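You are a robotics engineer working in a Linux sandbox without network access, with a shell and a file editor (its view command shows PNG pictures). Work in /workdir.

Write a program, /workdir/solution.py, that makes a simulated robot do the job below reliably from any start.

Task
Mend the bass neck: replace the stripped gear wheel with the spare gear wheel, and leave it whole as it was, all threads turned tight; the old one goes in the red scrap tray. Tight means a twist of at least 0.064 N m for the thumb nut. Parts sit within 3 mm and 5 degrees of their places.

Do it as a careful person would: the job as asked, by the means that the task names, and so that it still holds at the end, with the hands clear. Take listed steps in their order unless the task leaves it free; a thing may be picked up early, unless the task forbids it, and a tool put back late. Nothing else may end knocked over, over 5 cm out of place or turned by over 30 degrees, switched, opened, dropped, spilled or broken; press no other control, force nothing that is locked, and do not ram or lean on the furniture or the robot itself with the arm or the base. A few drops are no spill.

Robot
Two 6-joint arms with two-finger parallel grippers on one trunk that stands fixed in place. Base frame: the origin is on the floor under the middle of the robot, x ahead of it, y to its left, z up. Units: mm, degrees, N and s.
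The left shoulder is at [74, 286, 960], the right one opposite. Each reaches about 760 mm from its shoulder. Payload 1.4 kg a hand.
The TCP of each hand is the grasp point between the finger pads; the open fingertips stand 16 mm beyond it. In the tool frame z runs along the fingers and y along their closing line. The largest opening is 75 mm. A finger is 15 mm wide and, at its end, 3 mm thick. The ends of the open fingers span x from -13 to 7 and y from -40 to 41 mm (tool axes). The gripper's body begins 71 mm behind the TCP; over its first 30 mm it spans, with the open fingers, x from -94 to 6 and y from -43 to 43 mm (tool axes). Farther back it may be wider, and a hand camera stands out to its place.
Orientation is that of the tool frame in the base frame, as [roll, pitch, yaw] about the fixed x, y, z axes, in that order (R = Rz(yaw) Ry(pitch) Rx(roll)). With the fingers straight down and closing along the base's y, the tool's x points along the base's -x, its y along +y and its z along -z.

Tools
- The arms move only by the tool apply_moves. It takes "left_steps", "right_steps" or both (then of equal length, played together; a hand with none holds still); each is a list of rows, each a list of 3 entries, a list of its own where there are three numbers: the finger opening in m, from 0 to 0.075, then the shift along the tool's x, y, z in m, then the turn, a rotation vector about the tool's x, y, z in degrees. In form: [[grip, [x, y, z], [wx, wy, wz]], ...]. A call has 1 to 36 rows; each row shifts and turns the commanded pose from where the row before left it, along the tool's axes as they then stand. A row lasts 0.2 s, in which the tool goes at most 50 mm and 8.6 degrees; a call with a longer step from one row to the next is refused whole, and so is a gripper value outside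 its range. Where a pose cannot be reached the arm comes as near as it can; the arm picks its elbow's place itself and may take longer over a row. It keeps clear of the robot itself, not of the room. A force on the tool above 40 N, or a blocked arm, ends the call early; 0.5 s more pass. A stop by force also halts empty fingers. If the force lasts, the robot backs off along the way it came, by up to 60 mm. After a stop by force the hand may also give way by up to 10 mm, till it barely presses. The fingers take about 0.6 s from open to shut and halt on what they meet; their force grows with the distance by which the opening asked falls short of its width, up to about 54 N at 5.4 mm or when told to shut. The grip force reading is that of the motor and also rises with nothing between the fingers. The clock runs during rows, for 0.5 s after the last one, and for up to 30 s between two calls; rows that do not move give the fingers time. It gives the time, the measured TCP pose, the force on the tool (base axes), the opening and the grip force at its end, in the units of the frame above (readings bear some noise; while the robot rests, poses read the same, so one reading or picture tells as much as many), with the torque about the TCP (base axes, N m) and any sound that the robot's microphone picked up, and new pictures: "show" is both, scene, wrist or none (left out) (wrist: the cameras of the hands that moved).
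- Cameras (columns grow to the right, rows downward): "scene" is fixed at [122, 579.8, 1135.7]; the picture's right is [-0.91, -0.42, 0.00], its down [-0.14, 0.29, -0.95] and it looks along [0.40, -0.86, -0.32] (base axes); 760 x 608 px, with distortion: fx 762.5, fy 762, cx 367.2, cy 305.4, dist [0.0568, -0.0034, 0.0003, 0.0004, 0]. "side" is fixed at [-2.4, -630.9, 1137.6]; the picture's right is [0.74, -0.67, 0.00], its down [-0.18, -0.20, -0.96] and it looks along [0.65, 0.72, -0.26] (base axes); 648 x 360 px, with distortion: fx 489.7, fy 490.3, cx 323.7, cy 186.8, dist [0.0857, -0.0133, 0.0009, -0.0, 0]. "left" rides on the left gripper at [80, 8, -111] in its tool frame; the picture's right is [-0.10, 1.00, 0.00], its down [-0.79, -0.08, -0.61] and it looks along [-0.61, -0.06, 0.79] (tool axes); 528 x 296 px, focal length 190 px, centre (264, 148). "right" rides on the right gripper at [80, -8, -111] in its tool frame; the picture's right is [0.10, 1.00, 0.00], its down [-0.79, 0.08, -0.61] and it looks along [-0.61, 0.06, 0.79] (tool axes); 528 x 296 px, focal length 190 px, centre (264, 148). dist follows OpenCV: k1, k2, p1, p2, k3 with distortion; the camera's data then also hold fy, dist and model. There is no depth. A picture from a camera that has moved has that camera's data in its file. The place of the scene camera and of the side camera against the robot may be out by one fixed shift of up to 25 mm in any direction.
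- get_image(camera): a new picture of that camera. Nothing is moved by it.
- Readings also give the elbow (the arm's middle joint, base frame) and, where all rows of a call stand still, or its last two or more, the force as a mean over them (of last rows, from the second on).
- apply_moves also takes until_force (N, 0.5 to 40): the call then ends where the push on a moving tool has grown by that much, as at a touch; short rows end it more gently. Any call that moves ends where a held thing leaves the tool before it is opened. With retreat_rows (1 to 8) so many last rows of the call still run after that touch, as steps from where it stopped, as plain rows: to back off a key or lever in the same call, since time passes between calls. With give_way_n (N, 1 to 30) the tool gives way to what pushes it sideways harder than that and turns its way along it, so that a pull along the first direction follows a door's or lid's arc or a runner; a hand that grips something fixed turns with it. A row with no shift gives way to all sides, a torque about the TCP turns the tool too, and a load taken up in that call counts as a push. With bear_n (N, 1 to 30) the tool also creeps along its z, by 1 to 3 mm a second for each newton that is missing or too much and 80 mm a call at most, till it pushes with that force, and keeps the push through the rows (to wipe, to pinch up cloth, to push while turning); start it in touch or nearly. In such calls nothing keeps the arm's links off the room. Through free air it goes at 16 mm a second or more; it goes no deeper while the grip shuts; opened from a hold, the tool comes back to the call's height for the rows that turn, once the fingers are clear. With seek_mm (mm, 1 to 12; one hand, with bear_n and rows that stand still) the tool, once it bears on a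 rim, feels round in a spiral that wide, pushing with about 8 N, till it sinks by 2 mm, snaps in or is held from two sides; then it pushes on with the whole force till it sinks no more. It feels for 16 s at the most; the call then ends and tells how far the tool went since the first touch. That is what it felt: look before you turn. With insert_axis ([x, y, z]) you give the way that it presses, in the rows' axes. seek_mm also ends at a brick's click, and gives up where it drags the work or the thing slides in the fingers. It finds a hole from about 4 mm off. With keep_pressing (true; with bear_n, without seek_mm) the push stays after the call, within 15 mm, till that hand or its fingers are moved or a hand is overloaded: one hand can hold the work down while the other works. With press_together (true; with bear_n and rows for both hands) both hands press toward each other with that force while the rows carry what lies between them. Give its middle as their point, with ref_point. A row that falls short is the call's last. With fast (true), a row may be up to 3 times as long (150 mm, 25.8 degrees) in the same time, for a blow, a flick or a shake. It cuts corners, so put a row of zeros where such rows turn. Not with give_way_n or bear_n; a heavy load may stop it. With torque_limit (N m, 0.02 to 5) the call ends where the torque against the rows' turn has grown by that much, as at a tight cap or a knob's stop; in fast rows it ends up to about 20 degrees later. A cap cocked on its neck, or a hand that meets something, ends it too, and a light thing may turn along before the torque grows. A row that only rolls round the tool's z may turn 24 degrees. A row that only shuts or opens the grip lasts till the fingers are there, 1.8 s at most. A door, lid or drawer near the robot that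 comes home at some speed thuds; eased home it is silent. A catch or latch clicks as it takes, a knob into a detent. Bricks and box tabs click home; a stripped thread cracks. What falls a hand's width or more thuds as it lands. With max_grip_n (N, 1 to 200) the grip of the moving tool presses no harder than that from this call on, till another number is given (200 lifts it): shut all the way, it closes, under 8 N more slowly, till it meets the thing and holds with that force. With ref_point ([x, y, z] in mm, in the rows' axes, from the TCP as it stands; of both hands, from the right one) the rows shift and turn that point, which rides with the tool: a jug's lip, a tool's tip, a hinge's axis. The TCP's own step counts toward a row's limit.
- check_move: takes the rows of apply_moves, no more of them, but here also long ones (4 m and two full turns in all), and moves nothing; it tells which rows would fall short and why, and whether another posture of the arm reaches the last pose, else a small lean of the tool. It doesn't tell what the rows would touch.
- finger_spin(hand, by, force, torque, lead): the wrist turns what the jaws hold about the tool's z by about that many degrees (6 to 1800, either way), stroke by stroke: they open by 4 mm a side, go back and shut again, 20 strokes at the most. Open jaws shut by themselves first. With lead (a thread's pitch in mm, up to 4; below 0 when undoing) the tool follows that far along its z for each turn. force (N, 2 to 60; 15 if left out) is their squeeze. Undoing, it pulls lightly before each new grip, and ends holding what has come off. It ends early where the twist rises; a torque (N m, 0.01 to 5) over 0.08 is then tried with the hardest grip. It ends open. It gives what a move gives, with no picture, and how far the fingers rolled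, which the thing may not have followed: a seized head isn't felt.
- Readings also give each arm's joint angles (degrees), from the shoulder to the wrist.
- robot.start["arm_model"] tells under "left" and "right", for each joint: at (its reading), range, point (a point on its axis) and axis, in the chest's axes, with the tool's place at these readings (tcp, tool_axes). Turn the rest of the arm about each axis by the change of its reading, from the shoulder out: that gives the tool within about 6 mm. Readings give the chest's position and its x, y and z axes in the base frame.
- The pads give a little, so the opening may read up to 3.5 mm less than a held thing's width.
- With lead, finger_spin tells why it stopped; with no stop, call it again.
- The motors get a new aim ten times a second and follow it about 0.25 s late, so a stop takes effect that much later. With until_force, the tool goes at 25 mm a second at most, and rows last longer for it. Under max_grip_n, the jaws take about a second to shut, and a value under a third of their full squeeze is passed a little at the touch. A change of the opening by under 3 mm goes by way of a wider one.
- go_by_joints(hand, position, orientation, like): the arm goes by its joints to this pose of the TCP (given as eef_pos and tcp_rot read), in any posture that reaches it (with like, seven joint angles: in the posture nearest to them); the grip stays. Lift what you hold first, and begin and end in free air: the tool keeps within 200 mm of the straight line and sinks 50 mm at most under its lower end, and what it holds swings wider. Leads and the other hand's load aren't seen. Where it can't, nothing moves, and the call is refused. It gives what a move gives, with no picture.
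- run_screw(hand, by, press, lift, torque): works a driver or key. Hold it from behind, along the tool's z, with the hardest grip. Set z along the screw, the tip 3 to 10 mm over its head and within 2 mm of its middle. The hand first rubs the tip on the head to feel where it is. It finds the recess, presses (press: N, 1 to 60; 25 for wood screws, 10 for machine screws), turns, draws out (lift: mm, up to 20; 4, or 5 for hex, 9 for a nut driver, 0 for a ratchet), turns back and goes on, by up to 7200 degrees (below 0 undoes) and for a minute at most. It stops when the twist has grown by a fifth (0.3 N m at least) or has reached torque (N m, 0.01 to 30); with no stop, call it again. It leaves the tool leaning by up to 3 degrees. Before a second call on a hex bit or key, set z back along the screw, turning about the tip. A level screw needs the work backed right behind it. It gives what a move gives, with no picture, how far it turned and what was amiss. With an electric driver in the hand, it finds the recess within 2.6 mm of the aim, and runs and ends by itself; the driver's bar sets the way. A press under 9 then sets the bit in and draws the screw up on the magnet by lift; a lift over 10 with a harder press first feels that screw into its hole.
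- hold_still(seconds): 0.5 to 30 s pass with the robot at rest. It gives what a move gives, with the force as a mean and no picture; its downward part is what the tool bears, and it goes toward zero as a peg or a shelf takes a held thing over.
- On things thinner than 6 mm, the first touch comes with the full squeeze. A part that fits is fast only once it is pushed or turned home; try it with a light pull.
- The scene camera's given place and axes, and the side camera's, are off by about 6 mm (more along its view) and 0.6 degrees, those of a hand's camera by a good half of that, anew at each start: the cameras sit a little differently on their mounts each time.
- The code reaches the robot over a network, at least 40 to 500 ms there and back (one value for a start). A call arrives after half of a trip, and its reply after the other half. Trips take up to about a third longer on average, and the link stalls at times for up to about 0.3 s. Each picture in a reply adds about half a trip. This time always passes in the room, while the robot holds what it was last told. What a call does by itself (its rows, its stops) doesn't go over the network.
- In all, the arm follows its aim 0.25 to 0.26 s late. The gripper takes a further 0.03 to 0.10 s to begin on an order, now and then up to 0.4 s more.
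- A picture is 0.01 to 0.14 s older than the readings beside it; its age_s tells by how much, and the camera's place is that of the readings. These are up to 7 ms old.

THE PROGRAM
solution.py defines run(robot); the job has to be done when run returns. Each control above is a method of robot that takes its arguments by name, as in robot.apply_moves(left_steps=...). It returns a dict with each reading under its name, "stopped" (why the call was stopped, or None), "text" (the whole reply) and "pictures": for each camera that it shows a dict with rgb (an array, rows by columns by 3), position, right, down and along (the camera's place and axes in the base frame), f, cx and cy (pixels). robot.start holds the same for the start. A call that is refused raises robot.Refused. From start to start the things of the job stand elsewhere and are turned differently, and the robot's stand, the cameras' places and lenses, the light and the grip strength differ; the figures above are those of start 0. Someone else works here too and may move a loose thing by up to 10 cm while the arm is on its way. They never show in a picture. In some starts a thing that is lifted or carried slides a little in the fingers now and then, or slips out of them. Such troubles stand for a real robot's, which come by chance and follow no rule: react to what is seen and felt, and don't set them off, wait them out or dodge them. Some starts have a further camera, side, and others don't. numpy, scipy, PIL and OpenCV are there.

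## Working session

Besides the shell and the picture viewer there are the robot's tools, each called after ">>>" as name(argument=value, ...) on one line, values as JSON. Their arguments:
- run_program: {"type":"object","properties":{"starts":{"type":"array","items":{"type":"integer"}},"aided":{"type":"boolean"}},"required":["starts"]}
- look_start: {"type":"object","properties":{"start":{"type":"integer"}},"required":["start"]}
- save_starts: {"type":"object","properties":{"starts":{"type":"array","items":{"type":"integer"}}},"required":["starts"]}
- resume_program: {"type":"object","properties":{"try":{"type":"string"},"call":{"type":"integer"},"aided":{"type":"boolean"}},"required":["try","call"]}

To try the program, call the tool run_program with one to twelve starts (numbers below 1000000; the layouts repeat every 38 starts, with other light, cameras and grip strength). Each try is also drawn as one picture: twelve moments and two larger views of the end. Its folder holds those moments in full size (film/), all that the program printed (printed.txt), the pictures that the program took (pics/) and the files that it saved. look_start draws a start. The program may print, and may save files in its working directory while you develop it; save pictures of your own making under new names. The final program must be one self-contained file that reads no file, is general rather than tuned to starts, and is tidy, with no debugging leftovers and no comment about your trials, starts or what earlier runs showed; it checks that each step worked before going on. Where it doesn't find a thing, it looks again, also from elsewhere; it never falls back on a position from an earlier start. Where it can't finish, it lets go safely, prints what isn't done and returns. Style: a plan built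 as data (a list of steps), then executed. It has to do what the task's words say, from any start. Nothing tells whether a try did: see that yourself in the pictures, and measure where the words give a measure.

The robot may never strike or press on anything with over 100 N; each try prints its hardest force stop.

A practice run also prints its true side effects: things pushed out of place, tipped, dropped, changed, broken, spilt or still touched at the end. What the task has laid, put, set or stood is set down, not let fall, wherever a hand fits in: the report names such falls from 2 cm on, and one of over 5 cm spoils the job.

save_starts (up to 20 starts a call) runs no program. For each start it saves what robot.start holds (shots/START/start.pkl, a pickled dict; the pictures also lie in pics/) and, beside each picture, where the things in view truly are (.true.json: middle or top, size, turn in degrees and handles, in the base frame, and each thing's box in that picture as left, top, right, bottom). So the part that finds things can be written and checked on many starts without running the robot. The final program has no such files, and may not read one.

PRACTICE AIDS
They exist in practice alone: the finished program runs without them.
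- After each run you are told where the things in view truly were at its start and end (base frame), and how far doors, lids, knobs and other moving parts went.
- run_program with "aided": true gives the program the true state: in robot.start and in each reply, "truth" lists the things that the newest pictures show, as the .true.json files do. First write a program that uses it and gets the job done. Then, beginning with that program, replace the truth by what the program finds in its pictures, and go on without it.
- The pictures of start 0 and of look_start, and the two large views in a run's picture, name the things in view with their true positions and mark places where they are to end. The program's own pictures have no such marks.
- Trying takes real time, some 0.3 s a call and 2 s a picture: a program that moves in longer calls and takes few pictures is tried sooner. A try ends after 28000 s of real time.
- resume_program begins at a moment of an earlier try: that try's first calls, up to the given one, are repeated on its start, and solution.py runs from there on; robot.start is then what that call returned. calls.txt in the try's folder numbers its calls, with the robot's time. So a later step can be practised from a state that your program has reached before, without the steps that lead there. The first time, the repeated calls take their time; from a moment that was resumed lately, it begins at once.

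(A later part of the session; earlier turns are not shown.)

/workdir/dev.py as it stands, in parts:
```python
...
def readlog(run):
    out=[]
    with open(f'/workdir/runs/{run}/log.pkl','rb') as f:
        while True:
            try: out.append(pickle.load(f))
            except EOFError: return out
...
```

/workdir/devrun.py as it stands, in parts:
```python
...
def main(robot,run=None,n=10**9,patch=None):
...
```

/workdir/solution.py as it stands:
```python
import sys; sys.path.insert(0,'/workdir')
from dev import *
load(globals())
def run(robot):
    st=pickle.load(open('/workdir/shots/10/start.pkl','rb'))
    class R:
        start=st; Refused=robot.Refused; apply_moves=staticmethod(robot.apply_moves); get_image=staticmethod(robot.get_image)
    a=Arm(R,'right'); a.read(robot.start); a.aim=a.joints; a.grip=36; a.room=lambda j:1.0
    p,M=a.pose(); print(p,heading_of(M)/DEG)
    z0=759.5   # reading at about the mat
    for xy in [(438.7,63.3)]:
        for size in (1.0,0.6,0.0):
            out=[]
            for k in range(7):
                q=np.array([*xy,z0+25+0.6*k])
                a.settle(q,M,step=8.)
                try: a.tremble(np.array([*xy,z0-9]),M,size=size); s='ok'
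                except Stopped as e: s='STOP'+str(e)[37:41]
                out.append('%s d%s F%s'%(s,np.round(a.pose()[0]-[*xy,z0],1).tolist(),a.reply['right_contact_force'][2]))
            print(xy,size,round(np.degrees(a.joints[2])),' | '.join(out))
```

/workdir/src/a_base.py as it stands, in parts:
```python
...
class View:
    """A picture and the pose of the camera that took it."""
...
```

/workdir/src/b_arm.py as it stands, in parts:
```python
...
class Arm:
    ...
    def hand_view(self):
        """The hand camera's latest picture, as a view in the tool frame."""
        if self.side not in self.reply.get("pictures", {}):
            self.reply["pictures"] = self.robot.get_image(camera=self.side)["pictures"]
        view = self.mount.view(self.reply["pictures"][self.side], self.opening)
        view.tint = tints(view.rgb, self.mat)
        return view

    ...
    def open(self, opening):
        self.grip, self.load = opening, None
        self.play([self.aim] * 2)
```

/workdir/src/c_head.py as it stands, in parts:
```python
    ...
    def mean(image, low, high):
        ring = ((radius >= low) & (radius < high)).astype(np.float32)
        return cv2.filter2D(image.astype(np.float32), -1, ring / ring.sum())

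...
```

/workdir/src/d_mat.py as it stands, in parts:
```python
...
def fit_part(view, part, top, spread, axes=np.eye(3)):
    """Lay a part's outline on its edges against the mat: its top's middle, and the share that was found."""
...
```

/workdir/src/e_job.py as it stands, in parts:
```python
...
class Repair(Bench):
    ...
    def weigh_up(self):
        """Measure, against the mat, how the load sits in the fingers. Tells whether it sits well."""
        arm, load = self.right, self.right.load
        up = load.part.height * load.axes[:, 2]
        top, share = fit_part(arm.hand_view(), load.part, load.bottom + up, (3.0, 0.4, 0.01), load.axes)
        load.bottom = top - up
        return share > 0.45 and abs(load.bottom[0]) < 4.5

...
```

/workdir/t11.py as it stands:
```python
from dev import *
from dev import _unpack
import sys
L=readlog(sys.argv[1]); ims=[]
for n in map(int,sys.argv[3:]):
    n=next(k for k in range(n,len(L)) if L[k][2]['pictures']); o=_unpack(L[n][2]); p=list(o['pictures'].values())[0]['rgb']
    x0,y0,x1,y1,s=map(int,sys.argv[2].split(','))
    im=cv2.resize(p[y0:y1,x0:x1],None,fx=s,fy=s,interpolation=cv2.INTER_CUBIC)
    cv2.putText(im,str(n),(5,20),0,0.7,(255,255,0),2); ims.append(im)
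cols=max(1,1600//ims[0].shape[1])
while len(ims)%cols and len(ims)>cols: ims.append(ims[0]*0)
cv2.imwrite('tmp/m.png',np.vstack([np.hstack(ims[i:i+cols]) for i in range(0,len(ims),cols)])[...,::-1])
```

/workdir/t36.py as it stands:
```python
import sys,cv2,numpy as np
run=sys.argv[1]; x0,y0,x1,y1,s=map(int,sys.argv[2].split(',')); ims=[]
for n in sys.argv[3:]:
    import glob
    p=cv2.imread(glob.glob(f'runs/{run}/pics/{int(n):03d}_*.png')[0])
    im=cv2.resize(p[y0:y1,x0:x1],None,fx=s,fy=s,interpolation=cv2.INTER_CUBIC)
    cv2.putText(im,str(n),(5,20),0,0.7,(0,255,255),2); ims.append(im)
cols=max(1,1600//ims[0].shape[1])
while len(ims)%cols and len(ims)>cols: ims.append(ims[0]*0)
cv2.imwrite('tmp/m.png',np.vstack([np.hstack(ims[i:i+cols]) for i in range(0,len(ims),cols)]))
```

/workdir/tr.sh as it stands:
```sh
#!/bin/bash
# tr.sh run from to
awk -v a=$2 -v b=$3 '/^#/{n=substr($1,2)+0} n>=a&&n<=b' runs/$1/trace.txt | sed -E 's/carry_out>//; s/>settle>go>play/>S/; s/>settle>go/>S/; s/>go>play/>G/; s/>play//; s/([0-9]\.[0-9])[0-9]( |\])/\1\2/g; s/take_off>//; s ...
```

```bash
cd /workdir; cp good_v3.py solution.py; ./tr.sh 031_start162 170 196 170; cat t18.py; ./tr.sh 031_start161 150 175 170
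```

```text
#170 t652 r slide_on>open tip [1.4 0.6 -18.2] h-45 l1 op 39.0 F [-0.6 0.9 0.5] Tz -0.0 
#171 t654 r over_stud>travel>rise>go tip [0.9 0.1 26.6] h-45 l0 op 39.0 F [0.9 0.9 -0.2] Tz -0.0 
#172 t661 r over_stud>travel>S tip [0.7 0.5 26.1] h45 l0 op 39.8 F [-0.6 -1.0 -0.2] Tz 0.0 
#173 t665 r over_stud>reach>S tip [-0.6 -0.4 7.4] h45 l0 op 39.8 F [0.9 -0.5 -1.0] Tz 0.0 
== done: put on the spare gear wheel
#174 t666 r take>pick>approach>travel>rise>go tip [-1.4 -0.4 25.2] h45 l1 op 39.8 F [0.8 1.4 -1.2] Tz 0.0 
#175 t672 r take>pick>approach>travel>S tip [-89.1 138.7 23.9] h51 l0 op 33.9 F [0.6 0.4 0.1] Tz 0.0 
#176 t677 r take>pick>approach>S tip [-88.8 138.1 -56.3] h51 l0 op 33.9 F [-0.7 0.6 -0.8] Tz -0.0 
#177 t683 r take>pick>tremble tip [-88.6 139.9 -78.5] h51 l0 op 33.9 F [-2.0 -4.0 2.6] Tz 0.0 
#178 t684 r take>pick>close tip [-88.4 140.4 -78.4] h51 l1 op 14.8 F [-0.5 -0.9 2.5] Tz -0.0 
#179 t686 r go tip [-89.5 139.0 -39.7] h51 l0 op 14.8 F [0.1 0.5 -0.6] Tz 0.0 
== trying to put on the washer: the washer sits badly in the fingers
#180 t689 r recover>rise>go tip [-88.9 139.3 29.5] h51 l0 op 14.8 F [-2.4 -1.4 -0.6] Tz -0.0 
#181 t695 r recover>lay_aside>travel>S tip [-87.7 80.3 23.0] h26 l0 op 14.8 F [0.6 -0.6 0.0] Tz 0.0 
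#182 t700 r recover>lay_aside>lower>S tip [-84.4 81.7 -65.7] h26 l0 op 14.8 F [-0.6 -0.5 0.5] Tz 0.0 
#183 t702 r recover>lay_aside>lower>go tip [-82.6 84.1 -80.0] h26 l0 op 14.8 F [0.9 0.7 2.7] Tz 0.0 
#184 t704 r recover>lay_aside>lower>open tip [-81.5 81.2 -79.3] h26 l0 op 32.0 F [1.1 0.4 3.3] Tz 0.0 
#185 t707 r recover>lay_aside>lower>rise>go tip [-82.1 80.4 24.6] h26 l1 op 32.0 F [0.0 -0.7 -0.8] Tz 0.0 
#186 t712 r take>pick>approach>travel>S tip [-88.4 80.2 22.4] h66 l0 op 33.9 F [-1.1 -0.4 -0.3] Tz 0.0 
#187 t716 r take>pick>approach>S tip [-83.7 85.2 -54.3] h66 l0 op 33.9 F [2.2 2.7 -0.7] Tz 0.0 
#188 t723 r take>pick>tremble tip [-85.0 83.8 -79.8] h66 l0 op 33.9 F [0.6 2.0 2.8] Tz -0.0 
#189 t725 r take>pick>close tip [-84.7 84.5 -80.1] h66 l0 op 15.2 F [-0.4 1.4 4.2] Tz 0.0 
#190 t727 r go tip [-86.2 82.3 -40.2] h66 l0 op 15.2 F [-0.4 0.7 -0.2] Tz -0.0 
#191 t729 r slide_on>over_stud>travel>rise>go tip [-86.8 80.8 23.8] h66 l1 op 15.2 F [-0.3 1.0 -0.6] Tz -0.0 
#192 t734 r slide_on>over_stud>travel>S tip [0.1 -0.3 23.1] h45 l0 op 15.2 F [-0.2 -0.3 0.8] Tz 0.0 
#193 t738 r slide_on>over_stud>reach>S tip [-0.3 -0.4 7.0] h45 l0 op 15.2 F [-2.5 -1.6 -1.0] Tz 0.0 
#194 t742 r slide_on>set_on_stud>reach>S tip [2.5 2.4 9.3] h45 l0 op 15.2 F [0.3 0.1 0.9] Tz 0.0 
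#195 t746 r slide_on>set_on_stud>tremble tip [3.9 2.4 -0.1] h45 l0 op 15.2 F [0.2 0.8 3.1] Tz -0.0 
#196 t750 r slide_on>set_on_stud>tremble tip [3.8 3.5 0.3] h45 l1 op 15.2 F [4.0 3.3 4.0] Tz 0.0 
# events: where the job's things were, whenever they change place or tilt
from dev import *
import sys
for run in sys.argv[1:]:
    L=readlog(run); T={}
    for l in open(f'runs/{run}/trace.txt'):
        if l[0]=='#': T[int(l.split()[0][1:])]='>'.join(l.split()[3].split('>')[1:4])
    print(run); last={}; fixed=None
    for n,e in enumerate(L):
        if not e[2].get('pictures'): continue
        tr=e[2].get('truth',[]); brass=[np.array(t['centre']) for t in tr if t['name']=='brass gear wheel']
        if fixed is None or len(brass)==3: fixed=brass
        for t in tr:
            c=np.array(t.get('centre',t.get('top'))); nm=t['name']
            if nm in('thumb nut','nylon thrust washer') and any(np.linalg.norm((c-f)[:2])<9 and c[2]>805 for f in fixed): continue
            if nm not in('thumb nut','nylon thrust washer','spare gear wheel','stripped gear wheel','red scrap tray'): continue
            tilt=t.get('tilt',0); held=c[2]>(826 if np.hypot(c[0]-420,c[1]+78)<40 else 765)
            o=last.get(nm)
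            if o is not None and (np.linalg.norm(o[0]-c)>6 and not(held and o[2]) or abs(tilt-o[1])>4): print('  #%d %s: %s %s tilt %s'%(n,T.get(n,''),nm[-12:],c.astype(int),tilt))
            if o is None or np.linalg.norm(o[0]-c)>6 or abs(tilt-o[1])>4: last[nm]=(c,tilt,held)
#150 t594 l scrap>lower>S tip [212.3 119.1 -56.4] h-19 l35 op 24.8 F [0.1 -0.4 0.0] Tz 0.0 
#151 t596 l scrap>lower>go tip [216.4 117.1 -62.4] h-19 l36 op 24.8 F [-0.8 0.2 0.4] Tz 0.0 
#152 t598 l scrap>lower>open tip [216.8 116.6 -62.2] h-19 l36 op 40.7 F [0.2 0.4 1.3] Tz 0.0 
#153 t600 l scrap>lower>rise>go tip [218.7 117.1 33.7] h-19 l36 op 40.7 F [11.2 -5.4 2.0] Tz 0.0 
#155 t606 l scrap>in_tray>locate_tray>views_of>close_views>travel>S tip [126.7 157.3 55.8] h-24 l16 op 74.8 F [-0.6 0.1 -0.3] Tz 0.0 
== done: lay the stripped gear wheel in the red tray
#156 t615 l take>pick>approach>travel>park>go tip [-159.3 370.5 166.8] h-0 l5 op 74.8 F [1.8 -0.1 0.4] Tz 0.0 
#157 t623 r take>pick>approach>travel>S tip [-90.5 92.3 25.3] h47 l0 op 42.6 F [-0.6 -1.8 -0.5] Tz 0.0 
#158 t624 r take>pick>approach>travel>S tip [-90.7 92.1 25.4] h47 l0 op 42.6 F [-1.5 -1.0 -0.6] Tz -0.0 
#159 t629 r take>pick>approach>S tip [-89.3 93.9 -57.2] h47 l0 op 42.6 F [-1.9 -1.8 1.0] Tz 0.0 
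#160 t636 r take>pick>tremble tip [-89.7 93.2 -82.2] h47 l0 op 42.6 F [1.7 2.3 1.2] Tz -0.0 
#161 t640 r take>pick>tremble tip [-89.0 95.3 -72.9] h47 l0 op 42.6 F [-2.5 -2.5 0.6] Tz 0.0 
#162 t644 r take>pick>tremble tip [-87.1 97.2 -82.1] h47 l1 op 42.6 F [1.5 1.8 3.4] Tz 0.0 
#163 t648 r take>pick>tremble tip [-90.6 93.8 -74.2] h47 l0 op 42.6 F [1.4 1.5 -0.7] Tz -0.0 
#164 t652 r take>pick>tremble tip [-87.8 95.8 -82.4] h47 l1 op 42.6 F [-1.0 -1.7 3.0] Tz 0.0 
#165 t653 r take>pick>close tip [-87.8 96.2 -82.2] h47 l1 op 24.5 F [1.4 2.4 3.0] Tz 0.0 
#166 t656 r go tip [-89.5 94.2 -43.6] h47 l0 op 24.5 F [0.7 0.5 -1.1] Tz -0.0 
#167 t658 r slide_on>over_stud>travel>rise>go tip [-89.7 92.9 23.1] h47 l0 op 24.5 F [0.3 -0.3 -0.4] Tz 0.0 
#168 t665 r slide_on>over_stud>travel>S tip [-0.1 -1.4 23.2] h-44 l0 op 24.5 F [-1.1 0.0 0.5] Tz -0.0 
#169 t669 r slide_on>over_stud>reach>S tip [-0.8 0.7 6.4] h-44 l0 op 24.5 F [-0.7 -0.6 -0.6] Tz 0.0 
#170 t673 r slide_on>set_on_stud>reach>S tip [2.3 -2.8 7.4] h-44 l0 op 24.5 F [1.4 1.2 0.1] Tz -0.0 
#171 t677 r slide_on>set_on_stud>tremble tip [2.0 -1.6 -4.6] h-45 l0 op 24.5 F [-1.9 -0.2 -0.4] Tz -0.0 
#172 t682 r slide_on>tremble tip [2.2 -0.8 -21.5] h-44 l0 op 24.5 F [-0.4 -0.1 0.3] Tz -0.0 
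#173 t683 r slide_on>open tip [2.5 -0.7 -21.4] h-44 l0 op 39.5 F [-1.2 -1.0 0.3] Tz -0.0 
#174 t685 r over_stud>travel>rise>go tip [2.3 -1.1 27.3] h-44 l0 op 39.5 F [-0.2 0.3 -0.8] Tz 0.0 
#175 t692 r over_stud>travel>S tip [1.2 0.9 27.8] h45 l1 op 39.5 F [1.6 1.1 0.1] Tz -0.0 
```

```bash
cd /workdir; python t36.py 030_start161 190,80,340,210,2 196 197 198 200 202 205 207 208 210 212; cp tmp/m.png tmp/m1.png; python t11.py 031_start162 200,90,330,200,3 176 177 179 187 188 190 194 195; python t18.py 031_start162 | tail -20; ./tr.sh 031_start162 196 206 150
```

```text
  #116 lay_aside>travel>settle: hrust washer [314  76 845] tilt 1
  #121 : hrust washer [317  76 742] tilt 0
  #128 lay_aside>travel>settle: d gear wheel [306 -32 846] tilt 0
  #133 : d gear wheel [306 -32 744] tilt 0
  #141 locate_tray>views_of>close_views: d gear wheel [554 119 880] tilt 5
  #142 travel>settle>go: d gear wheel [625  32 853] tilt 25
  #147 : d gear wheel [624  35 748] tilt 0
  #155 go: e gear wheel [304  19 783] tilt 1
  #160 slide_on>set_on_stud>tremble: e gear wheel [408 -61 825] tilt 0
  #164 slide_on>set_on_stud>tremble: e gear wheel [404 -60 814] tilt 0
  #167 slide_on>set_on_stud>reach: e gear wheel [407 -61 830] tilt 1
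  #168 slide_on>set_on_stud>tremble: e gear wheel [405 -60 817] tilt 1
  #172 over_stud>travel>settle: e gear wheel [405 -60 805] tilt 0
  #179 go: hrust washer [316  75 781] tilt 1
  #186 take>pick>approach: hrust washer [321  22 742] tilt 0
  #190 go: hrust washer [319  21 782] tilt 1
  #195 slide_on>set_on_stud>tremble: hrust washer [408 -59 823] tilt 1
  #198 slide_on>set_on_stud>tremble: hrust washer [405 -60 815] tilt 1
  #209 go: thumb nut [358  48 783] tilt 1
  #214 start_thread>set_on_stud>tremble: thumb nut [404 -60 824] tilt 0
#196 t750 r slide_on>set_on_stud>tremble tip [3.8 3.5 0.3] h45 l1 op 15.2 F [4.0 3.3 4.0] Tz 0.0 
#197 t756 r slide_on>set_on_stud>tremble tip [3.1 1.7 0.9] h45 l1 op 14.8 F [4.7 2.7 1.9] Tz 0.0 
#198 t762 r slide_on>set_on_stud>tremble tip [0.2 1.2 -7.8] h45 l0 op 14.8 F [-1.0 -2.1 0.1] Tz 0.0 
#199 t766 r slide_on>tremble tip [1.1 1.0 -11.1] h45 l0 op 14.8 F [1.9 0.6 2.4] Tz -0.0 
#200 t767 r slide_on>open tip [1.4 1.5 -11.2] h45 l0 op 30.0 F [1.1 1.3 2.6] Tz 0.0 
#201 t769 r over_stud>travel>rise>go tip [0.6 1.1 24.8] h45 l0 op 30.0 F [0.6 0.5 -0.7] Tz 0.0 
#202 t772 r over_stud>travel>S tip [0.2 0.7 24.7] h45 l0 op 40.2 F [-0.7 0.1 -0.2] Tz 0.0 
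#203 t777 r over_stud>reach>S tip [0.1 -0.3 6.8] h45 l0 op 40.2 F [-0.2 0.5 0.2] Tz -0.0 
== done: put on the washer
#204 t778 r take>pick>approach>travel>rise>go tip [-2.1 -1.7 24.7] h45 l1 op 40.2 F [0.1 0.1 -0.7] Tz 0.0 
#205 t784 r take>pick>approach>travel>S tip [-45.5 109.1 22.9] h34 l0 op 35.9 F [0.8 0.6 -0.5] Tz 0.0 
#206 t788 r take>pick>approach>S tip [-45.2 110.4 -54.0] h34 l0 op 35.9 F [-0.6 -0.2 -0.2] Tz 0.0 
```

View /workdir/tmp/m1.png

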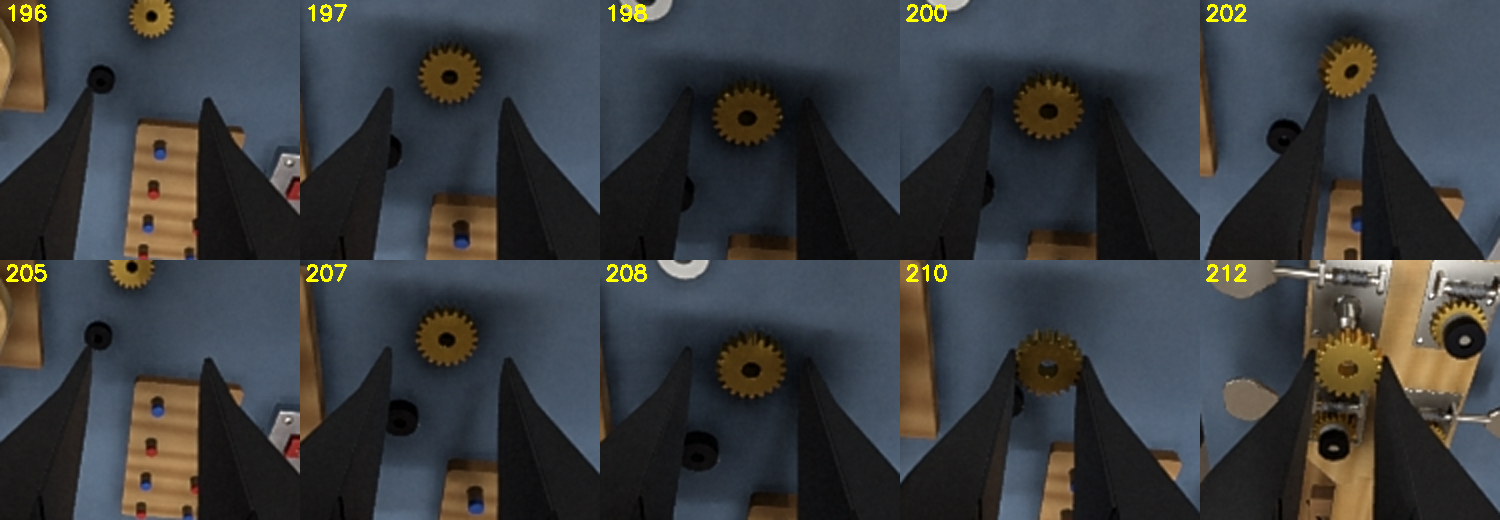

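View /workdir/tmp/m.png

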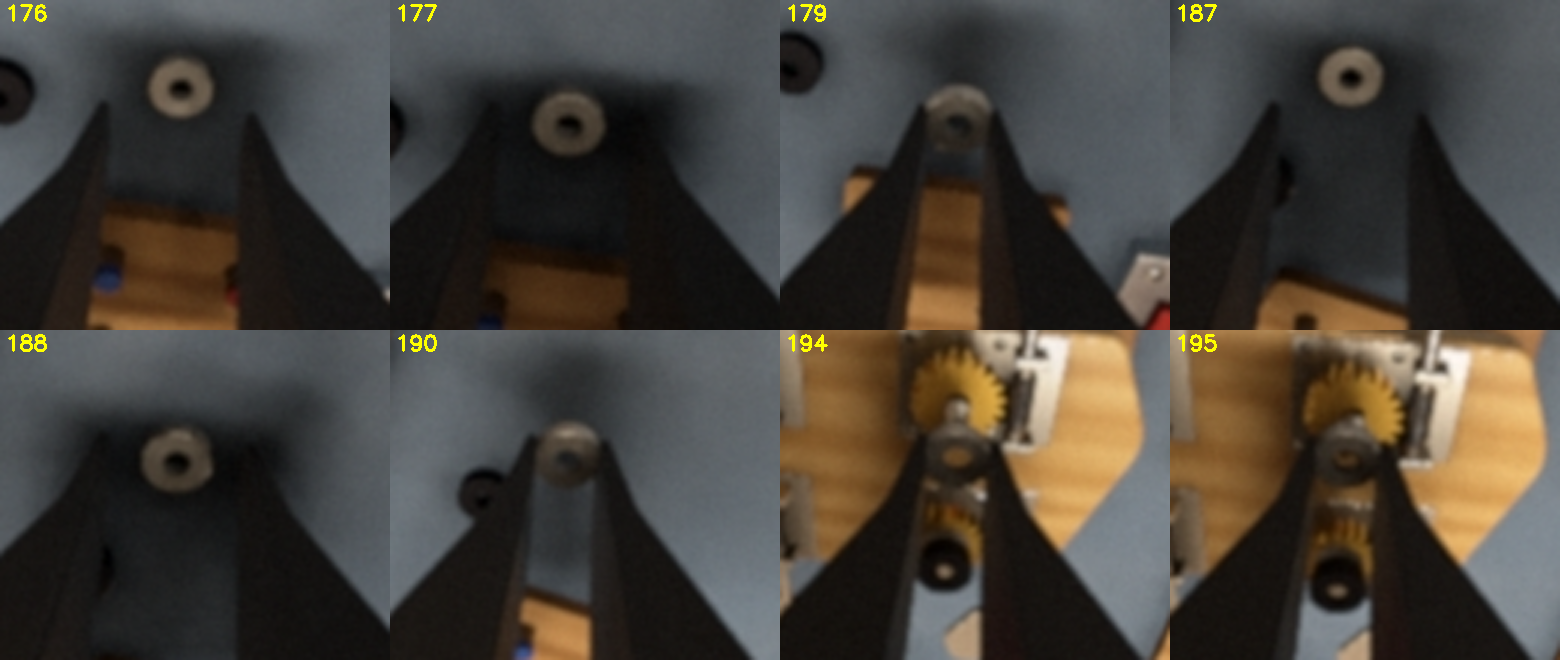

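```bash
cd /workdir; cat > t37.py <<'E'
# placing error at the stud: the part's true place (in the last reach before the trembles) against the stud's, and trembles needed
from dev import *
import sys
for run in sys.argv[1:]:
    L=readlog(run); T={}; H={}
    for l in open(f'runs/{run}/trace.txt'):
        if l[0]=='#': T[int(l.split()[0][1:])]=l.split()[3]; H[int(l.split()[0][1:])]=float(l.split('] h')[1].split()[0])
    out=[]; k=0
    idx=[n for n in sorted(T) if 'set_on_stud>tremble' in T[n] and 'set_on_stud>tremble' not in T.get(n-1,'')]
    for n in idx:
        m=n
        while 'set_on_stud>tremble' in T.get(m+1,''): m+=1
        tr=L[n][2]['truth']; B=np.array([t['centre'] for t in tr if t['name']=='brass gear wheel'])
        q=n
        while len(B)<3: q-=1; B=np.array([t['centre'] for t in L[q][2].get('truth',[]) if t['name']=='brass gear wheel'])
        d=np.linalg.norm(B[:,None]-B[None],axis=2); i,j=np.unravel_index(d.argmax(),d.shape); stud=B[i]+B[j]-B[3-i-j]
        c=[t for t in L[n-1][2]['truth'] if 'centre' in t and np.linalg.norm((t['centre']-stud)[:2])<15]
        c=max(c,key=lambda t:t['centre'][2]); e=(c['centre']-stud)[:2]
        out.append('%s(%2.0f,%2.0f)x%d'%(c['name'][0],*e,m-n+1))
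    print(run[4:],' '.join(out))
E
python t37.py $(ls runs | grep -E '^(027|028|029|031)')
```

```text
start101 s( 0, 1)x1 n(-1, 2)x1 t(-1, 1)x1
start108 s( 0, 0)x1 n( 0, 1)x1 t(-1, 0)x1
start118 s( 0, 0)x1 n( 0, 0)x1 t( 1, 0)x1
start120 s(-1, 0)x1 n( 2, 1)x2 t(-1, 0)x1
start122 s( 1, 1)x1 n( 1, 2)x1 t(-1, 2)x1
start124 s( 1, 0)x1 n( 1, 2)x1 t(-1, 2)x1
start126 s(-1, 0)x1 n( 0, 2)x1 t( 0, 2)x1
start128 s( 0,-1)x1 n( 0, 0)x3 t( 1, 1)x1
start129 s( 0, 1)x1 n( 0, 2)x1 t( 1, 1)x1
start78 s( 0,-1)x1 n(-1, 0)x1 t( 0, 2)x1
start95 s(-1,-1)x1 n( 0, 1)x2 t( 0,-2)x1
start97 s(-1, 0)x1 n( 0, 0)x1 t( 0, 0)x1
start130 s( 1,-1)x1 n( 1, 0)x1 t( 0, 0)x1
start132 s(-1, 1)x1 n( 0, 1)x1 t( 0, 1)x1
start134 s( 0, 2)x1 n( 1, 1)x1 t( 0, 1)x1
start136 s( 1, 1)x1 n( 2, 2)x1 t( 0, 1)x1
start137 s( 2, 0)x3 n( 0, 3)x3 t(-1, 2)x1
start138 s( 2, 0)x1 n( 1, 2)x1 t( 1, 2)x1
start140 
start141 s( 1, 1)x1 n( 1, 2)x1 t(-2, 2)x1
start143 s( 2, 0)x1 n( 0, 3)x1 t( 0, 2)x1
start144 s( 0, 0)x1 n( 1, 0)x1 t(-1, 1)x1
start148 s( 1,-1)x1 n( 2, 0)x1 t(-1, 1)x1
start149 s( 1, 0)x1 n( 1, 1)x1 t( 0, 0)x1
start140 s( 1,-2)x2 n( 2, 1)x1 t(-1, 0)x1
start150 s( 0, 0)x1 n( 0, 1)x1 t(-1, 0)x1
start151 s( 1, 0)x1 n( 1, 1)x1 t(-2, 0)x1
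start152 s( 0,-1)x1 n( 1, 0)x1 t(-1, 1)x1
start153 s( 0, 1)x1 n( 1, 1)x1 t(-1, 2)x1
start154 s( 1, 0)x1 n( 2, 1)x1 t(-1, 1)x1
start155 s( 0, 1)x1 n( 1, 0)x1 t( 0, 0)x1
start156 s( 1, 0)x1 n( 1, 1)x1 t( 0, 0)x1
start157 s( 1, 0)x1 n( 1, 0)x1 t( 0, 1)x1
start158 s( 0, 0)x1 n( 1, 1)x1 t(-1, 0)x1
start159 s(-1, 1)x2 n( 1, 1)x1 t( 0, 0)x1
start95 s(-2, 2)x1 n( 0, 2)x1 t( 0, 0)x1
start161 s( 0,-1)x1 n( 1, 0)x1 t( 0, 0)x1
start162 s( 2,-2)x5 s( 2,-1)x1 n( 2, 2)x4 t(-1, 0)x1
```

```bash
cd /workdir; cat >> t37.py <<'E'
E
sed -e "s/^for run in sys.argv\[1:\]:/ALL={}\nfor run in sys.argv[1:]:/" -e "s/        out.append(.*/        h=np.radians(H[n]); ALL.setdefault(c['name'],[]).append([-e[0]*np.cos(h)-e[1]*np.sin(h),-e[0]*np.sin(h)+e[1]*np.cos(h),m-n+1])/" -e "s/^    print(run.*//" t37.py > t38.py; cat >> t38.py <<'E'
for k,v in ALL.items():
    v=np.array(v); print(k,len(v),'mean',v.mean(0),'sd',v.std(0),'| of the retried',v[v[:,2]>1].round(1).tolist())
E
python t38.py $(ls runs | grep -E '^(027|028|029|031)')
```

```text
spare gear wheel 38 mean [-0.24 0.28 1.21] sd [1.12 0.76 0.73] | of the retried [[-1.5, 1.4, 3.0], [-2.1, -0.7, 2.0], [1.4, -0.1, 2.0], [-2.8, -0.0, 5.0]]
nylon thrust washer 37 mean [-1.28 0.24 1.24] sd [0.80 0.88 0.67] | of the retried [[-2.1, -0.9, 2.0], [-0.0, 0.0, 3.0], [-0.8, 0.7, 2.0], [-2.2, 2.0, 3.0], [-2.8, 0.0, 4.0]]
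thumb nut 37 mean [-0.83 -0.08 1.00] sd [0.90 0.78 0.00] | of the retried []
```

```bash
cd /workdir; cat > t39.py <<'E'
import sys; from devrun import *
def patch(G,rec,jobs):
    R=G['Repair']; w=R.weigh_up; G['print']=lambda *a:None
    def w2(s):
        arm,load=s.right,s.right.load; b0=load.bottom.copy(); up=load.part.height*load.axes[:,2]
        view=arm.hand_view()
        top,share=G['fit_part'](view,load.part,load.bottom+up,(3.0,0.4,0.01),load.axes)
        out.append((sys.argv[1],rec.n,load.part,b0,load.axes.copy(),view.picture,view.place,view.axes,view.free,view.tint))
        print(sys.argv[1],rec.n,load.part.name[:6],'share %.2f prior x %.1f z %.1f fit x %.1f y %.1f'%(share,b0[0],b0[2],(top-up)[0],(top-up)[1]))
        r=w(s)
        if load.part is G['NUT']: raise EndOfLog
        return r
    R.weigh_up=w2
out=[]
main(None,sys.argv[1],patch=patch)
pickle.dump([(a,b,c.name,*r) for a,b,c,*r in out],open(f'tmp/w_{sys.argv[1]}.pkl','wb'))
E
time (ls runs | grep -E '^(029|031)' | SRC=/workdir/old/src_v5 OMP_NUM_THREADS=1 xargs -P2 -n1 python t39.py 2>&1 | grep share | sort -k3,3 -k5,5)
```

```text
029_start159 164 spare  share 0.64 prior x 1.4 z 16.1 fit x 0.5 y 0.2
029_start95 171 spare  share 0.68 prior x -1.4 z 16.0 fit x -2.0 y 0.0
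029_start158 160 spare  share 0.87 prior x 1.6 z 16.0 fit x 1.4 y 0.1
029_start151 161 spare  share 0.94 prior x 1.4 z 16.1 fit x 2.8 y 0.1
029_start155 156 spare  share 0.94 prior x 0.8 z 16.1 fit x 2.3 y -0.1
029_start140 157 spare  share 1.00 prior x -0.3 z 16.1 fit x 1.5 y 0.0
029_start150 157 spare  share 1.00 prior x 1.0 z 16.1 fit x 2.4 y -0.1
029_start152 155 spare  share 1.00 prior x 0.8 z 16.1 fit x 2.4 y -0.0
029_start153 168 spare  share 1.00 prior x 1.7 z 16.1 fit x 3.2 y -0.2
029_start154 155 spare  share 1.00 prior x 1.3 z 16.1 fit x 3.0 y 0.1
029_start156 156 spare  share 1.00 prior x -0.0 z 16.1 fit x 1.0 y 0.1
029_start157 166 spare  share 1.00 prior x -0.1 z 16.1 fit x -0.2 y 0.2
031_start161 166 spare  share 1.00 prior x 1.6 z 16.1 fit x 2.8 y -0.2
031_start162 155 spare  share 1.00 prior x 0.2 z 16.0 fit x 2.2 y -0.1
029_start152 187 thumb  share 0.96 prior x 1.0 z 16.1 fit x 1.0 y -0.0
031_start161 198 thumb  share 0.96 prior x 0.4 z 16.0 fit x 0.1 y 0.1
029_start140 191 thumb  share 1.00 prior x -0.9 z 16.0 fit x -0.7 y -0.0
029_start150 189 thumb  share 1.00 prior x -0.0 z 16.0 fit x 0.4 y -0.1
029_start151 194 thumb  share 1.00 prior x 2.2 z 16.1 fit x 1.9 y -0.0
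029_start153 202 thumb  share 1.00 prior x 1.8 z 16.0 fit x 1.7 y -0.1
029_start154 193 thumb  share 1.00 prior x -0.1 z 16.1 fit x -0.3 y -0.1
029_start155 189 thumb  share 1.00 prior x 1.5 z 16.0 fit x 1.9 y -0.1
029_start156 188 thumb  share 1.00 prior x 2.2 z 16.1 fit x 2.7 y -0.1
029_start157 199 thumb  share 1.00 prior x 0.6 z 16.1 fit x 0.5 y -0.1
029_start158 194 thumb  share 1.00 prior x 0.4 z 16.0 fit x 0.6 y -0.1
029_start159 199 thumb  share 1.00 prior x 0.4 z 16.1 fit x 0.7 y -0.2
029_start95 207 thumb  share 1.00 prior x 1.4 z 16.1 fit x 1.6 y -0.2
031_start162 209 thumb  share 1.00 prior x 2.2 z 16.1 fit x 2.2 y -0.2
029_start152 171 washer share 0.92 prior x 0.9 z 16.1 fit x 1.9 y -0.1
029_start155 172 washer share 0.92 prior x 0.4 z 16.0 fit x 1.0 y -0.1
031_start161 182 washer share 0.92 prior x 0.9 z 16.1 fit x 1.6 y 0.0
029_start156 172 washer share 0.96 prior x 2.2 z 16.1 fit x 2.7 y -0.1
029_start157 183 washer share 0.96 prior x 2.1 z 16.1 fit x 2.9 y -0.4
029_start159 181 washer share 0.96 prior x 2.0 z 16.1 fit x 3.3 y 0.0
029_start95 188 washer share 0.96 prior x 0.9 z 16.1 fit x 1.6 y -0.2
031_start162 179 washer share 0.96 prior x 1.3 z 16.1 fit x 4.7 y 0.1
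031_start162 190 washer share 0.96 prior x 1.9 z 16.0 fit x 3.3 y 0.2
029_start158 177 washer share 0.97 prior x 3.0 z 16.1 fit x 4.0 y 0.1
029_start140 174 washer share 1.00 prior x 2.4 z 16.0 fit x 3.8 y 0.2
029_start150 173 washer share 1.00 prior x 1.7 z 16.1 fit x 2.4 y -0.1
029_start151 177 washer share 1.00 prior x 2.9 z 16.1 fit x 3.7 y -0.1
029_start153 185 washer share 1.00 prior x 2.0 z 16.1 fit x 3.4 y -0.1
029_start154 171 washer share 1.00 prior x 2.7 z 16.0 fit x 3.5 y -0.1
real	4m6.067s
user	7m43.476s
sys	0m10.795s
```

```bash
cd /workdir; cat > t40.py <<'E'
from dev import *
import sys
load(globals())
P={p.name:p for p in (NUT,WASHER,SPARE)}
rows={}
for f in sorted(glob.glob('tmp/w_0*.pkl')):
    W=pickle.load(open(f,'rb')); run=W[0][0]; L=readlog(run); T={}; H={}; TIPS={}
    for l in open(f'runs/{run}/trace.txt'):
        if l[0]=='#': n=int(l.split()[0][1:]); T[n]=l.split()[3]; H[n]=float(l.split('] h')[1].split()[0]); TIPS[n]=np.array(l.split('tip [')[1].split(']')[0].split(),float)
    for _,k,name,b0,axes,pic,place,cax,free,tint in W:
        n=next(n for n in sorted(T) if n>k and ('set_on_stud>tremble' in T[n] or 'lay_aside' in T[n]))
        if 'lay_aside' in T[n]: continue
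        v=View(pic,place,cax); v.free=free; v.tint=tint; part=P[name]; up=part.height*axes[:,2]
        top,share=fit_part(v,part,b0+up,(3,.4,.01),axes); fit=(top-up)[0]
        q=n; B=[]
        while len(B)<3: B=np.array([t['centre'] for t in L[q][2].get('truth',[]) if t['name']=='brass gear wheel']); q-=1
        d=np.linalg.norm(B[:,None]-B[None],axis=2); i,j=np.unravel_index(d.argmax(),d.shape); stud=B[i]+B[j]-B[3-i-j]
        c=[t for t in L[n-1][2]['truth'] if 'centre' in t and np.linalg.norm((t['centre']-stud)[:2])<15]
        c=max(c,key=lambda t:t['centre'][2]); h=np.radians(H[n]); ex=-np.array([np.cos(h),np.sin(h)])
        # the trace's tip is from before the last sighting; the aim is the better guess
        e=(c['centre']-stud)[:2]@ex
        rows.setdefault(name,[]).append((b0[0],fit,fit+e))
for k,v in rows.items():
    v=np.array(v); print(k); print(' prior',v[:,0]); print(' fit  ',v[:,1]); print(' true ',v[:,2])
    for w in (0,0.5,1): e=v[:,2]-(w*v[:,1]+(1-w)*v[:,0]); print('  w',w,'mean %.2f sd %.2f rms %.2f'%(e.mean(),e.std(),np.sqrt((e**2).mean())))
E
python t40.py
```

```text
spare gear wheel
 prior [-0.30 1.01 1.42 0.80 1.67 1.33 0.77 -0.02 -0.05 1.57 1.36 -1.40 1.56 0.18]
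 fit   [1.54 2.44 2.85 2.42 3.21 2.97 2.35 1.05 -0.22 1.42 0.49 -2.01 2.84 2.25]
 true  [-0.57 2.44 2.15 1.67 3.94 2.29 2.98 0.34 -0.98 1.42 1.90 0.82 2.13 -0.58]
  w 0 mean 0.72 sd 1.01 rms 1.24
  w 0.5 mean 0.23 sd 1.09 rms 1.12
  w 1 mean -0.26 sd 1.35 rms 1.38
washer
 prior [2.37 1.66 2.88 0.94 2.04 2.74 0.43 2.16 2.15 3.03 2.05 0.91 0.86 1.94]
 fit   [3.84 2.38 3.71 1.89 3.38 3.50 1.03 2.66 2.88 4.00 3.27 1.61 1.57 3.35]
 true  [1.74 1.67 2.29 1.15 1.97 1.35 0.40 1.25 2.24 2.59 1.86 0.15 0.88 0.52]
  w 0 mean -0.44 sd 0.52 rms 0.68
  w 0.5 mean -0.90 sd 0.56 rms 1.06
  w 1 mean -1.36 sd 0.64 rms 1.50
thumb nut
 prior [-0.89 -0.00 2.17 1.02 1.77 -0.06 1.54 2.19 0.58 0.44 0.41 1.36 0.41 2.20]
 fit   [-0.73 0.42 1.93 0.95 1.69 -0.29 1.94 2.69 0.53 0.60 0.70 1.64 0.07 2.21]
 true  [-1.32 -0.17 0.78 -0.44 -0.52 -1.68 1.94 2.69 -0.36 0.03 0.70 1.64 0.07 1.65]
  w 0 mean -0.58 sd 0.82 rms 1.01
  w 0.5 mean -0.62 sd 0.73 rms 0.96
  w 1 mean -0.67 sd 0.65 rms 0.93
```

```bash
cd /workdir; for r in 027_start78 027_start108; do n=$(grep -n "left the fingers" runs/$r/trace.txt | head -1 | cut -d: -f1); sed -n "$((n-3)),$((n+2))p" runs/$r/trace.txt | cut -c1-330; echo; done; grep -l "left the fingers" runs/*/trace.txt
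```

```text
runs/022_start45/trace.txtsed: invalid option -- '3'
Usage: sed [OPTION]... {script-only-if-no-other-script} [input-file]...

  -n, --quiet, --silent
                 suppress automatic printing of pattern space
      --debug
                 annotate program execution
  -e script, --expression=script
                 add the script to the commands to be executed
  -f script-file, --file=script-file
                 add the contents of script-file to the commands to be executed
  --follow-symlinks
                 follow symlinks when processing in place
  -i[SUFFIX], --in-place[=SUFFIX]
                 edit files in place (makes backup if SUFFIX supplied)
  -l N, --line-length=N
                 specify the desired line-wrap length for the 'l' command
  --posix
                 disable all GNU extensions.
  -E, -r, --regexp-extended
                 use extended regular expressions in the script
                 (for portability use POSIX -E).
  -s, --separate
                 consider files as separate rather than as a single,
                 continuous long stream.
      --sandbox
                 operate in sandbox mode (disable e/r/w commands).
  -u, --unbuffered
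                 load minimal amounts of data from the input files and flush
                 the output buffers more often
  -z, --null-data
                 separate lines by NUL characters
      --help     display this help and exit
      --version  output version information and exit

If no -e, --expression, -f, or --file option is given, then the first
non-option argument is taken as the sed script to interpret.  All
remaining arguments are names of input files; if no input files are
specified, then the standard input is read.

GNU sed home page: <https://www.gnu.org/software/sed/>.
General help using GNU software: <https://www.gnu.org/gethelp/>.
sed: invalid option -- '3'
Usage: sed [OPTION]... {script-only-if-no-other-script} [input-file]...

  -n, --quiet, --silent
                 suppress automatic printing of pattern space
      --debug
                 annotate program execution
  -e script, --expression=script
                 add the script to the commands to be executed
  -f script-file, --file=script-file
                 add the contents of script-file to the commands to be executed
  --follow-symlinks
                 follow symlinks when processing in place
  -i[SUFFIX], --in-place[=SUFFIX]
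                 edit files in place (makes backup if SUFFIX supplied)
  -l N, --line-length=N
                 specify the desired line-wrap length for the 'l' command
  --posix
                 disable all GNU extensions.
  -E, -r, --regexp-extended
                 use extended regular expressions in the script
                 (for portability use POSIX -E).
  -s, --separate
                 consider files as separate rather than as a single,
                 continuous long stream.
      --sandbox
                 operate in sandbox mode (disable e/r/w commands).
  -u, --unbuffered
                 load minimal amounts of data from the input files and flush
                 the output buffers more often
  -z, --null-data
                 separate lines by NUL characters
      --help     display this help and exit
      --version  output version information and exit

If no -e, --expression, -f, or --file option is given, then the first
non-option argument is taken as the sed script to interpret.  All
remaining arguments are names of input files; if no input files are
specified, then the standard input is read.

GNU sed home page: <https://www.gnu.org/software/sed/>.
General help using GNU software: <https://www.gnu.org/gethelp/>.
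```

```bash
cd /workdir; for r in 022_start45 027_start78 027_start108 027_start95; do echo $r; grep -B3 -A2 "^== trying" runs/$r/trace.txt | cut -c1-300 | head -14; echo; done; grep -il "left the tool\|leaves\|slipped\|slid" runs/*/trace.txt
```

```text
022_start45
#132 t452 r take_off>lift_off>reach>settle>go tip [0.36 -0.49 -20.32] h-49 l0 op 36.6 gf 0 F [2.80 1.10 -0.70] Tz 0.02 
#133 t453 r take_off>lift_off>close tip [-0.40 0.49 -20.36] h-49 l0 op 24.4 gf 59 F [0.30 0.00 0.70] Tz 0.03 
#134 t456 r take_off>lift_off>go tip [-1.26 -0.18 -4.01] h-49 l1 op 4.8 gf 58 F [-2.30 -0.30 -8.00] Tz 0.01 
== trying to take off the stripped gear wheel: the stripped gear wheel has left the fingers
#135 t457 r recover>open tip [-0.89 0.09 2.99] h-49 l1 op 29.8 gf 0 F [2.10 0.50 -0.50] Tz -0.01 
#136 t458 r recover>rise>go tip [-1.46 0.33 27.89] h-49 l1 op 29.8 gf 0 F [-0.10 0.00 -0.10] Tz 0.03 
--
#172 t619 r take_off>lay_aside>lower>open tip [-150.57 126.58 -80.47] h50 l0 op 41.4 gf 0 F [-0.60 -1.50 4.00] Tz 0.01 
#173 t622 r take_off>lay_aside>lower>rise>go tip [-150.56 125.32 25.06] h50 l1 op 41.4 gf 0 F [1.10 0.30 -0.10] Tz 0.03 
== done: take off the stripped gear wheel
== trying to lay the stripped gear wheel in the red tray: the red tray is out of reach
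#176 t631 r scrap>in_tray>locate_tray>views_of>travel>park>go tip [-196.80 -179.66 171.51] h0 l5 op 41.4 gf 0 F [0.60 -0.70 0.10] Tz 0.00 
#177 t638 l scrap>in_tray>locate_tray>views_of>travel>settle>go tip [179.45 182.59 49.81] h-21 l30 op 75.0 gf 0 F [-0.10 -0.60 -0.20] Tz 0.01 
== trying to lay the stripped gear wheel in the red tray: the red tray is out of reach

027_start78
#133 t484 r take_off>lift_off>reach>settle>go tip [0.76 0.29 -18.46] h-46 l0 op 36.7 gf 0 F [-0.50 0.90 -0.10] Tz 0.01 
#134 t485 r take_off>lift_off>close tip [0.47 0.51 -18.98] h-46 l0 op 24.5 gf 56 F [-0.50 -0.30 -0.40] Tz -0.01 
#135 t488 r take_off>lift_off>go tip [-0.22 1.01 12.01] h-46 l0 op 0.0 gf 44 F [0.30 0.80 0.00] Tz 0.01 stopped in row 10 (right hand): the held thing left the tool; the commanded pose is now the measured one
== trying to take off the stripped gear wheel: the right arm stopped: stopped in row 10 (right hand): the held thing left the tool; the commanded pose is now the measured one
#136 t489 r recover>open tip [-0.26 1.02 12.50] h-46 l0 op 30.0 gf 0 F [-1.00 -0.60 0.40] Tz 0.00 
#137 t490 r recover>rise>go tip [-0.58 0.89 25.38] h-46 l0 op 30.0 gf 0 F [4.40 2.80 -0.90] Tz 0.02 

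027_start108
#153 t606 l put_on>take>pick>tremble tip [104.52 187.36 -82.19] h-19 l11 op 43.0 gf 0 F [-5.20 2.70 1.60] Tz 0.02 
#154 t608 l put_on>take>pick>close tip [104.73 187.38 -81.79] h-19 l11 op 24.5 gf 54 F [1.10 -0.30 1.00] Tz 0.00 
#155 t612 l put_on>take>lay_aside>travel>rise>go tip [105.81 188.08 8.81] h-19 l14 op 0.0 gf 43 F [-8.70 3.80 -1.80] Tz -0.01 stopped in row 10 (left hand): the held thing left the tool; the commanded pose is now the measured one
== trying to put on the spare gear wheel: the left arm stopped: stopped in row 10 (left hand): the held thing left the tool; the commanded pose is now the measured one
#156 t614 l recover>open tip [105.13 189.90 3.75] h-19 l13 op 30.1 gf 0 F [-11.20 4.30 -3.00] Tz 0.06 
#157 t616 l recover>rise>go tip [104.42 188.25 29.26] h-19 l13 op 30.1 gf 0 F [-6.80 2.60 -0.40] Tz 0.00 

027_start95
#159 t588 l put_on>take>pick>tremble tip [230.41 25.89 -78.66] h-35 l51 op 42.4 gf 0 F [1.10 -0.40 1.00] Tz -0.01 
#160 t589 l put_on>take>pick>close tip [230.35 25.87 -79.07] h-35 l51 op 24.2 gf 50 F [-0.40 0.50 0.20] Tz -0.03 
#161 t600 l put_on>take>lay_aside>travel>rise>go tip [232.17 25.47 -77.46] h-35 l51 op 0.0 gf 36 F [-0.10 -0.10 0.60] Tz 0.00 stopped in row 1 (left hand): the held thing left the tool; the commanded pose is now the measured one
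== trying to put on the spare gear wheel: the left arm stopped: stopped in row 1 (left hand): the held thing left the tool; the commanded pose is now the measured one
#162 t602 l recover>open tip [232.76 25.05 -77.27] h-35 l51 op 30.0 gf 0 F [1.00 0.10 0.30] Tz -0.02 
#163 t604 l recover>rise>go tip [232.69 27.20 29.81] h-35 l51 op 30.0 gf 0 F [9.50 -5.90 -1.30] Tz 0.07 

runs/017_start1/trace.txt
runs/019_start11/trace.txt
runs/019_start17/trace.txt
runs/019_start19/trace.txt
runs/022_start38/trace.txt
runs/022_start40/trace.txt
runs/022_start42/trace.txt
runs/022_start44/trace.txt
runs/022_start57/trace.txt
runs/022_start71/trace.txt
runs/023_start104/trace.txt
runs/023_start107/trace.txt
runs/023_start108/trace.txt
runs/023_start109/trace.txt
runs/023_start81/trace.txt
runs/023_start83/trace.txt
runs/023_start85/trace.txt
runs/023_start89/trace.txt
runs/023_start97/trace.txt
runs/027_start101/trace.txt
runs/027_start108/trace.txt
runs/027_start118/trace.txt
runs/027_start120/trace.txt
runs/027_start122/trace.txt
runs/027_start124/trace.txt
runs/027_start126/trace.txt
runs/027_start128/trace.txt
runs/027_start129/trace.txt
runs/027_start78/trace.txt
runs/027_start95/trace.txt
runs/027_start97/trace.txt
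runs/028_start130/trace.txt
runs/028_start132/trace.txt
runs/028_start134/trace.txt
runs/028_start136/trace.txt
runs/028_start137/trace.txt
runs/028_start138/trace.txt
runs/028_start140/trace.txt
runs/028_start141/trace.txt
runs/028_start143/trace.txt
runs/028_start144/trace.txt
runs/028_start148/trace.txt
runs/028_start149/trace.txt
runs/029_start140/trace.txt
runs/029_start150/trace.txt
runs/029_start151/trace.txt
runs/029_start152/trace.txt
runs/029_start153/trace.txt
runs/029_start154/trace.txt
runs/029_start155/trace.txt
runs/029_start156/trace.txt
runs/029_start157/trace.txt
runs/029_start158/trace.txt
runs/029_start159/trace.txt
runs/029_start95/trace.txt
runs/031_start161/trace.txt
runs/031_start162/trace.txt
```

```bash
cd /workdir; cat exp8.py; grep -n "lift_off>go\|nut_is_loose\|unscrew>close" runs/029_start150/trace.txt | cut -c1-140 | tail -12
```

```text
import sys; sys.path.insert(0,'/workdir')
from devrun import *
def run(robot):
    class Done(BaseException): pass
    def patch(G,rec,jobs):
        G['print']=lambda *a:None; DEG=G['DEG']; A=G['Arm']; settle=A.settle
        def s2(a,place,rot,**k):
            if rec.n<145: return settle(a,place,rot,**k)
            for e,l in [(55,30),(45,30),(38,30),(33,30),(28,30),(24,30),(21,30),(28,30),(38,30),(38,50),(30,50),(24,50),(30,10),(24,10)]:
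                q=np.array([19,77-e/2,e,180-l-5-(77+e/2),88,0])*DEG
                q[1]+={30:0,50:6,10:-6}[l]*DEG; q[3]-={30:0,50:6,10:-6}[l]*DEG
                n=int(np.abs(q-a.aim).max()/(2*DEG))+1
                try: a.play([a.aim+(q-a.aim)*(i+1)/n for i in range(n)]+[q]*3,show='wrist')
                except G['Trouble'] as t: print(t)
                o=a.reply; p,R=a.chain.pose(a.joints); T=tru(o,'stripped gear wheel')
                print(e,l,'q',(a.joints/DEG)[1:4],'true-read',T and (T[0][0]-p-12*R[:,2]).round(),T and T[0][1],'F',o['left_contact_force'])
            raise Done
        A.settle=s2
    try: main(robot,'023_start97',145,patch)
    except Done: pass
85:#82 t297 r take_off>unscrew>nut_is_loose>go tip [-0.34 0.32 -1.38] h126 l1 op 16.8 gf 29 F [2.20 0.90 0.10] Tz 0.02 
91:#88 t318 r take_off>unscrew>nut_is_loose>tremble tip [-0.75 -0.34 0.51] h126 l0 op 16.8 gf 29 F [-0.30 0.00 -0.30] Tz -0.03 
92:#89 t319 r take_off>unscrew>nut_is_loose>go tip [-0.70 1.09 -0.52] h126 l0 op 16.8 gf 29 F [-1.40 -0.60 0.90] Tz 0.09 
98:#95 t340 r take_off>unscrew>nut_is_loose>tremble tip [-1.61 -0.17 -0.60] h125 l1 op 16.8 gf 29 F [-2.50 -3.00 -3.30] Tz 0.01 
99:#96 t341 r take_off>unscrew>nut_is_loose>go tip [-0.13 0.42 -1.05] h125 l0 op 16.8 gf 28 F [2.80 1.70 0.80] Tz 0.03 
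105:#102 t362 r take_off>unscrew>nut_is_loose>tremble tip [-0.14 0.13 11.16] h125 l0 op 16.8 gf 29 F [-2.50 -2.10 -0.20] Tz 0.02 
106:#103 t365 r take_off>unscrew>nut_is_loose>tremble tip [-0.87 -0.23 17.92] h126 l0 op 16.8 gf 28 F [-0.50 0.20 -0.60] Tz 0.00 
107:#104 t366 r take_off>unscrew>close tip [-0.87 -0.33 17.82] h126 l0 op 16.5 gf 60 F [-0.10 0.50 0.50] Tz -0.01 
120:#117 t404 r take_off>lift_off>go tip [-0.60 -0.99 9.34] h45 l0 op 14.6 gf 60 F [6.00 3.80 -1.70] Tz -0.02 
132:#129 t440 r take_off>lift_off>go tip [-2.33 -1.18 7.28] h-45 l0 op 24.4 gf 60 F [-0.80 0.40 -0.80] Tz 0.00 
200:#196 t686 r put_on>start_thread>nut_is_loose>tremble tip [-0.87 -0.78 -1.48] h-54 l0 op 16.5 gf 60 F [0.70 0.50 -2.70] Tz 0.02 
201:#197 t687 r put_on>start_thread>nut_is_loose>go tip [-0.22 -0.51 -2.02] h-54 l0 op 16.5 gf 60 F [1.50 0.60 1.20] Tz 0.02 
```

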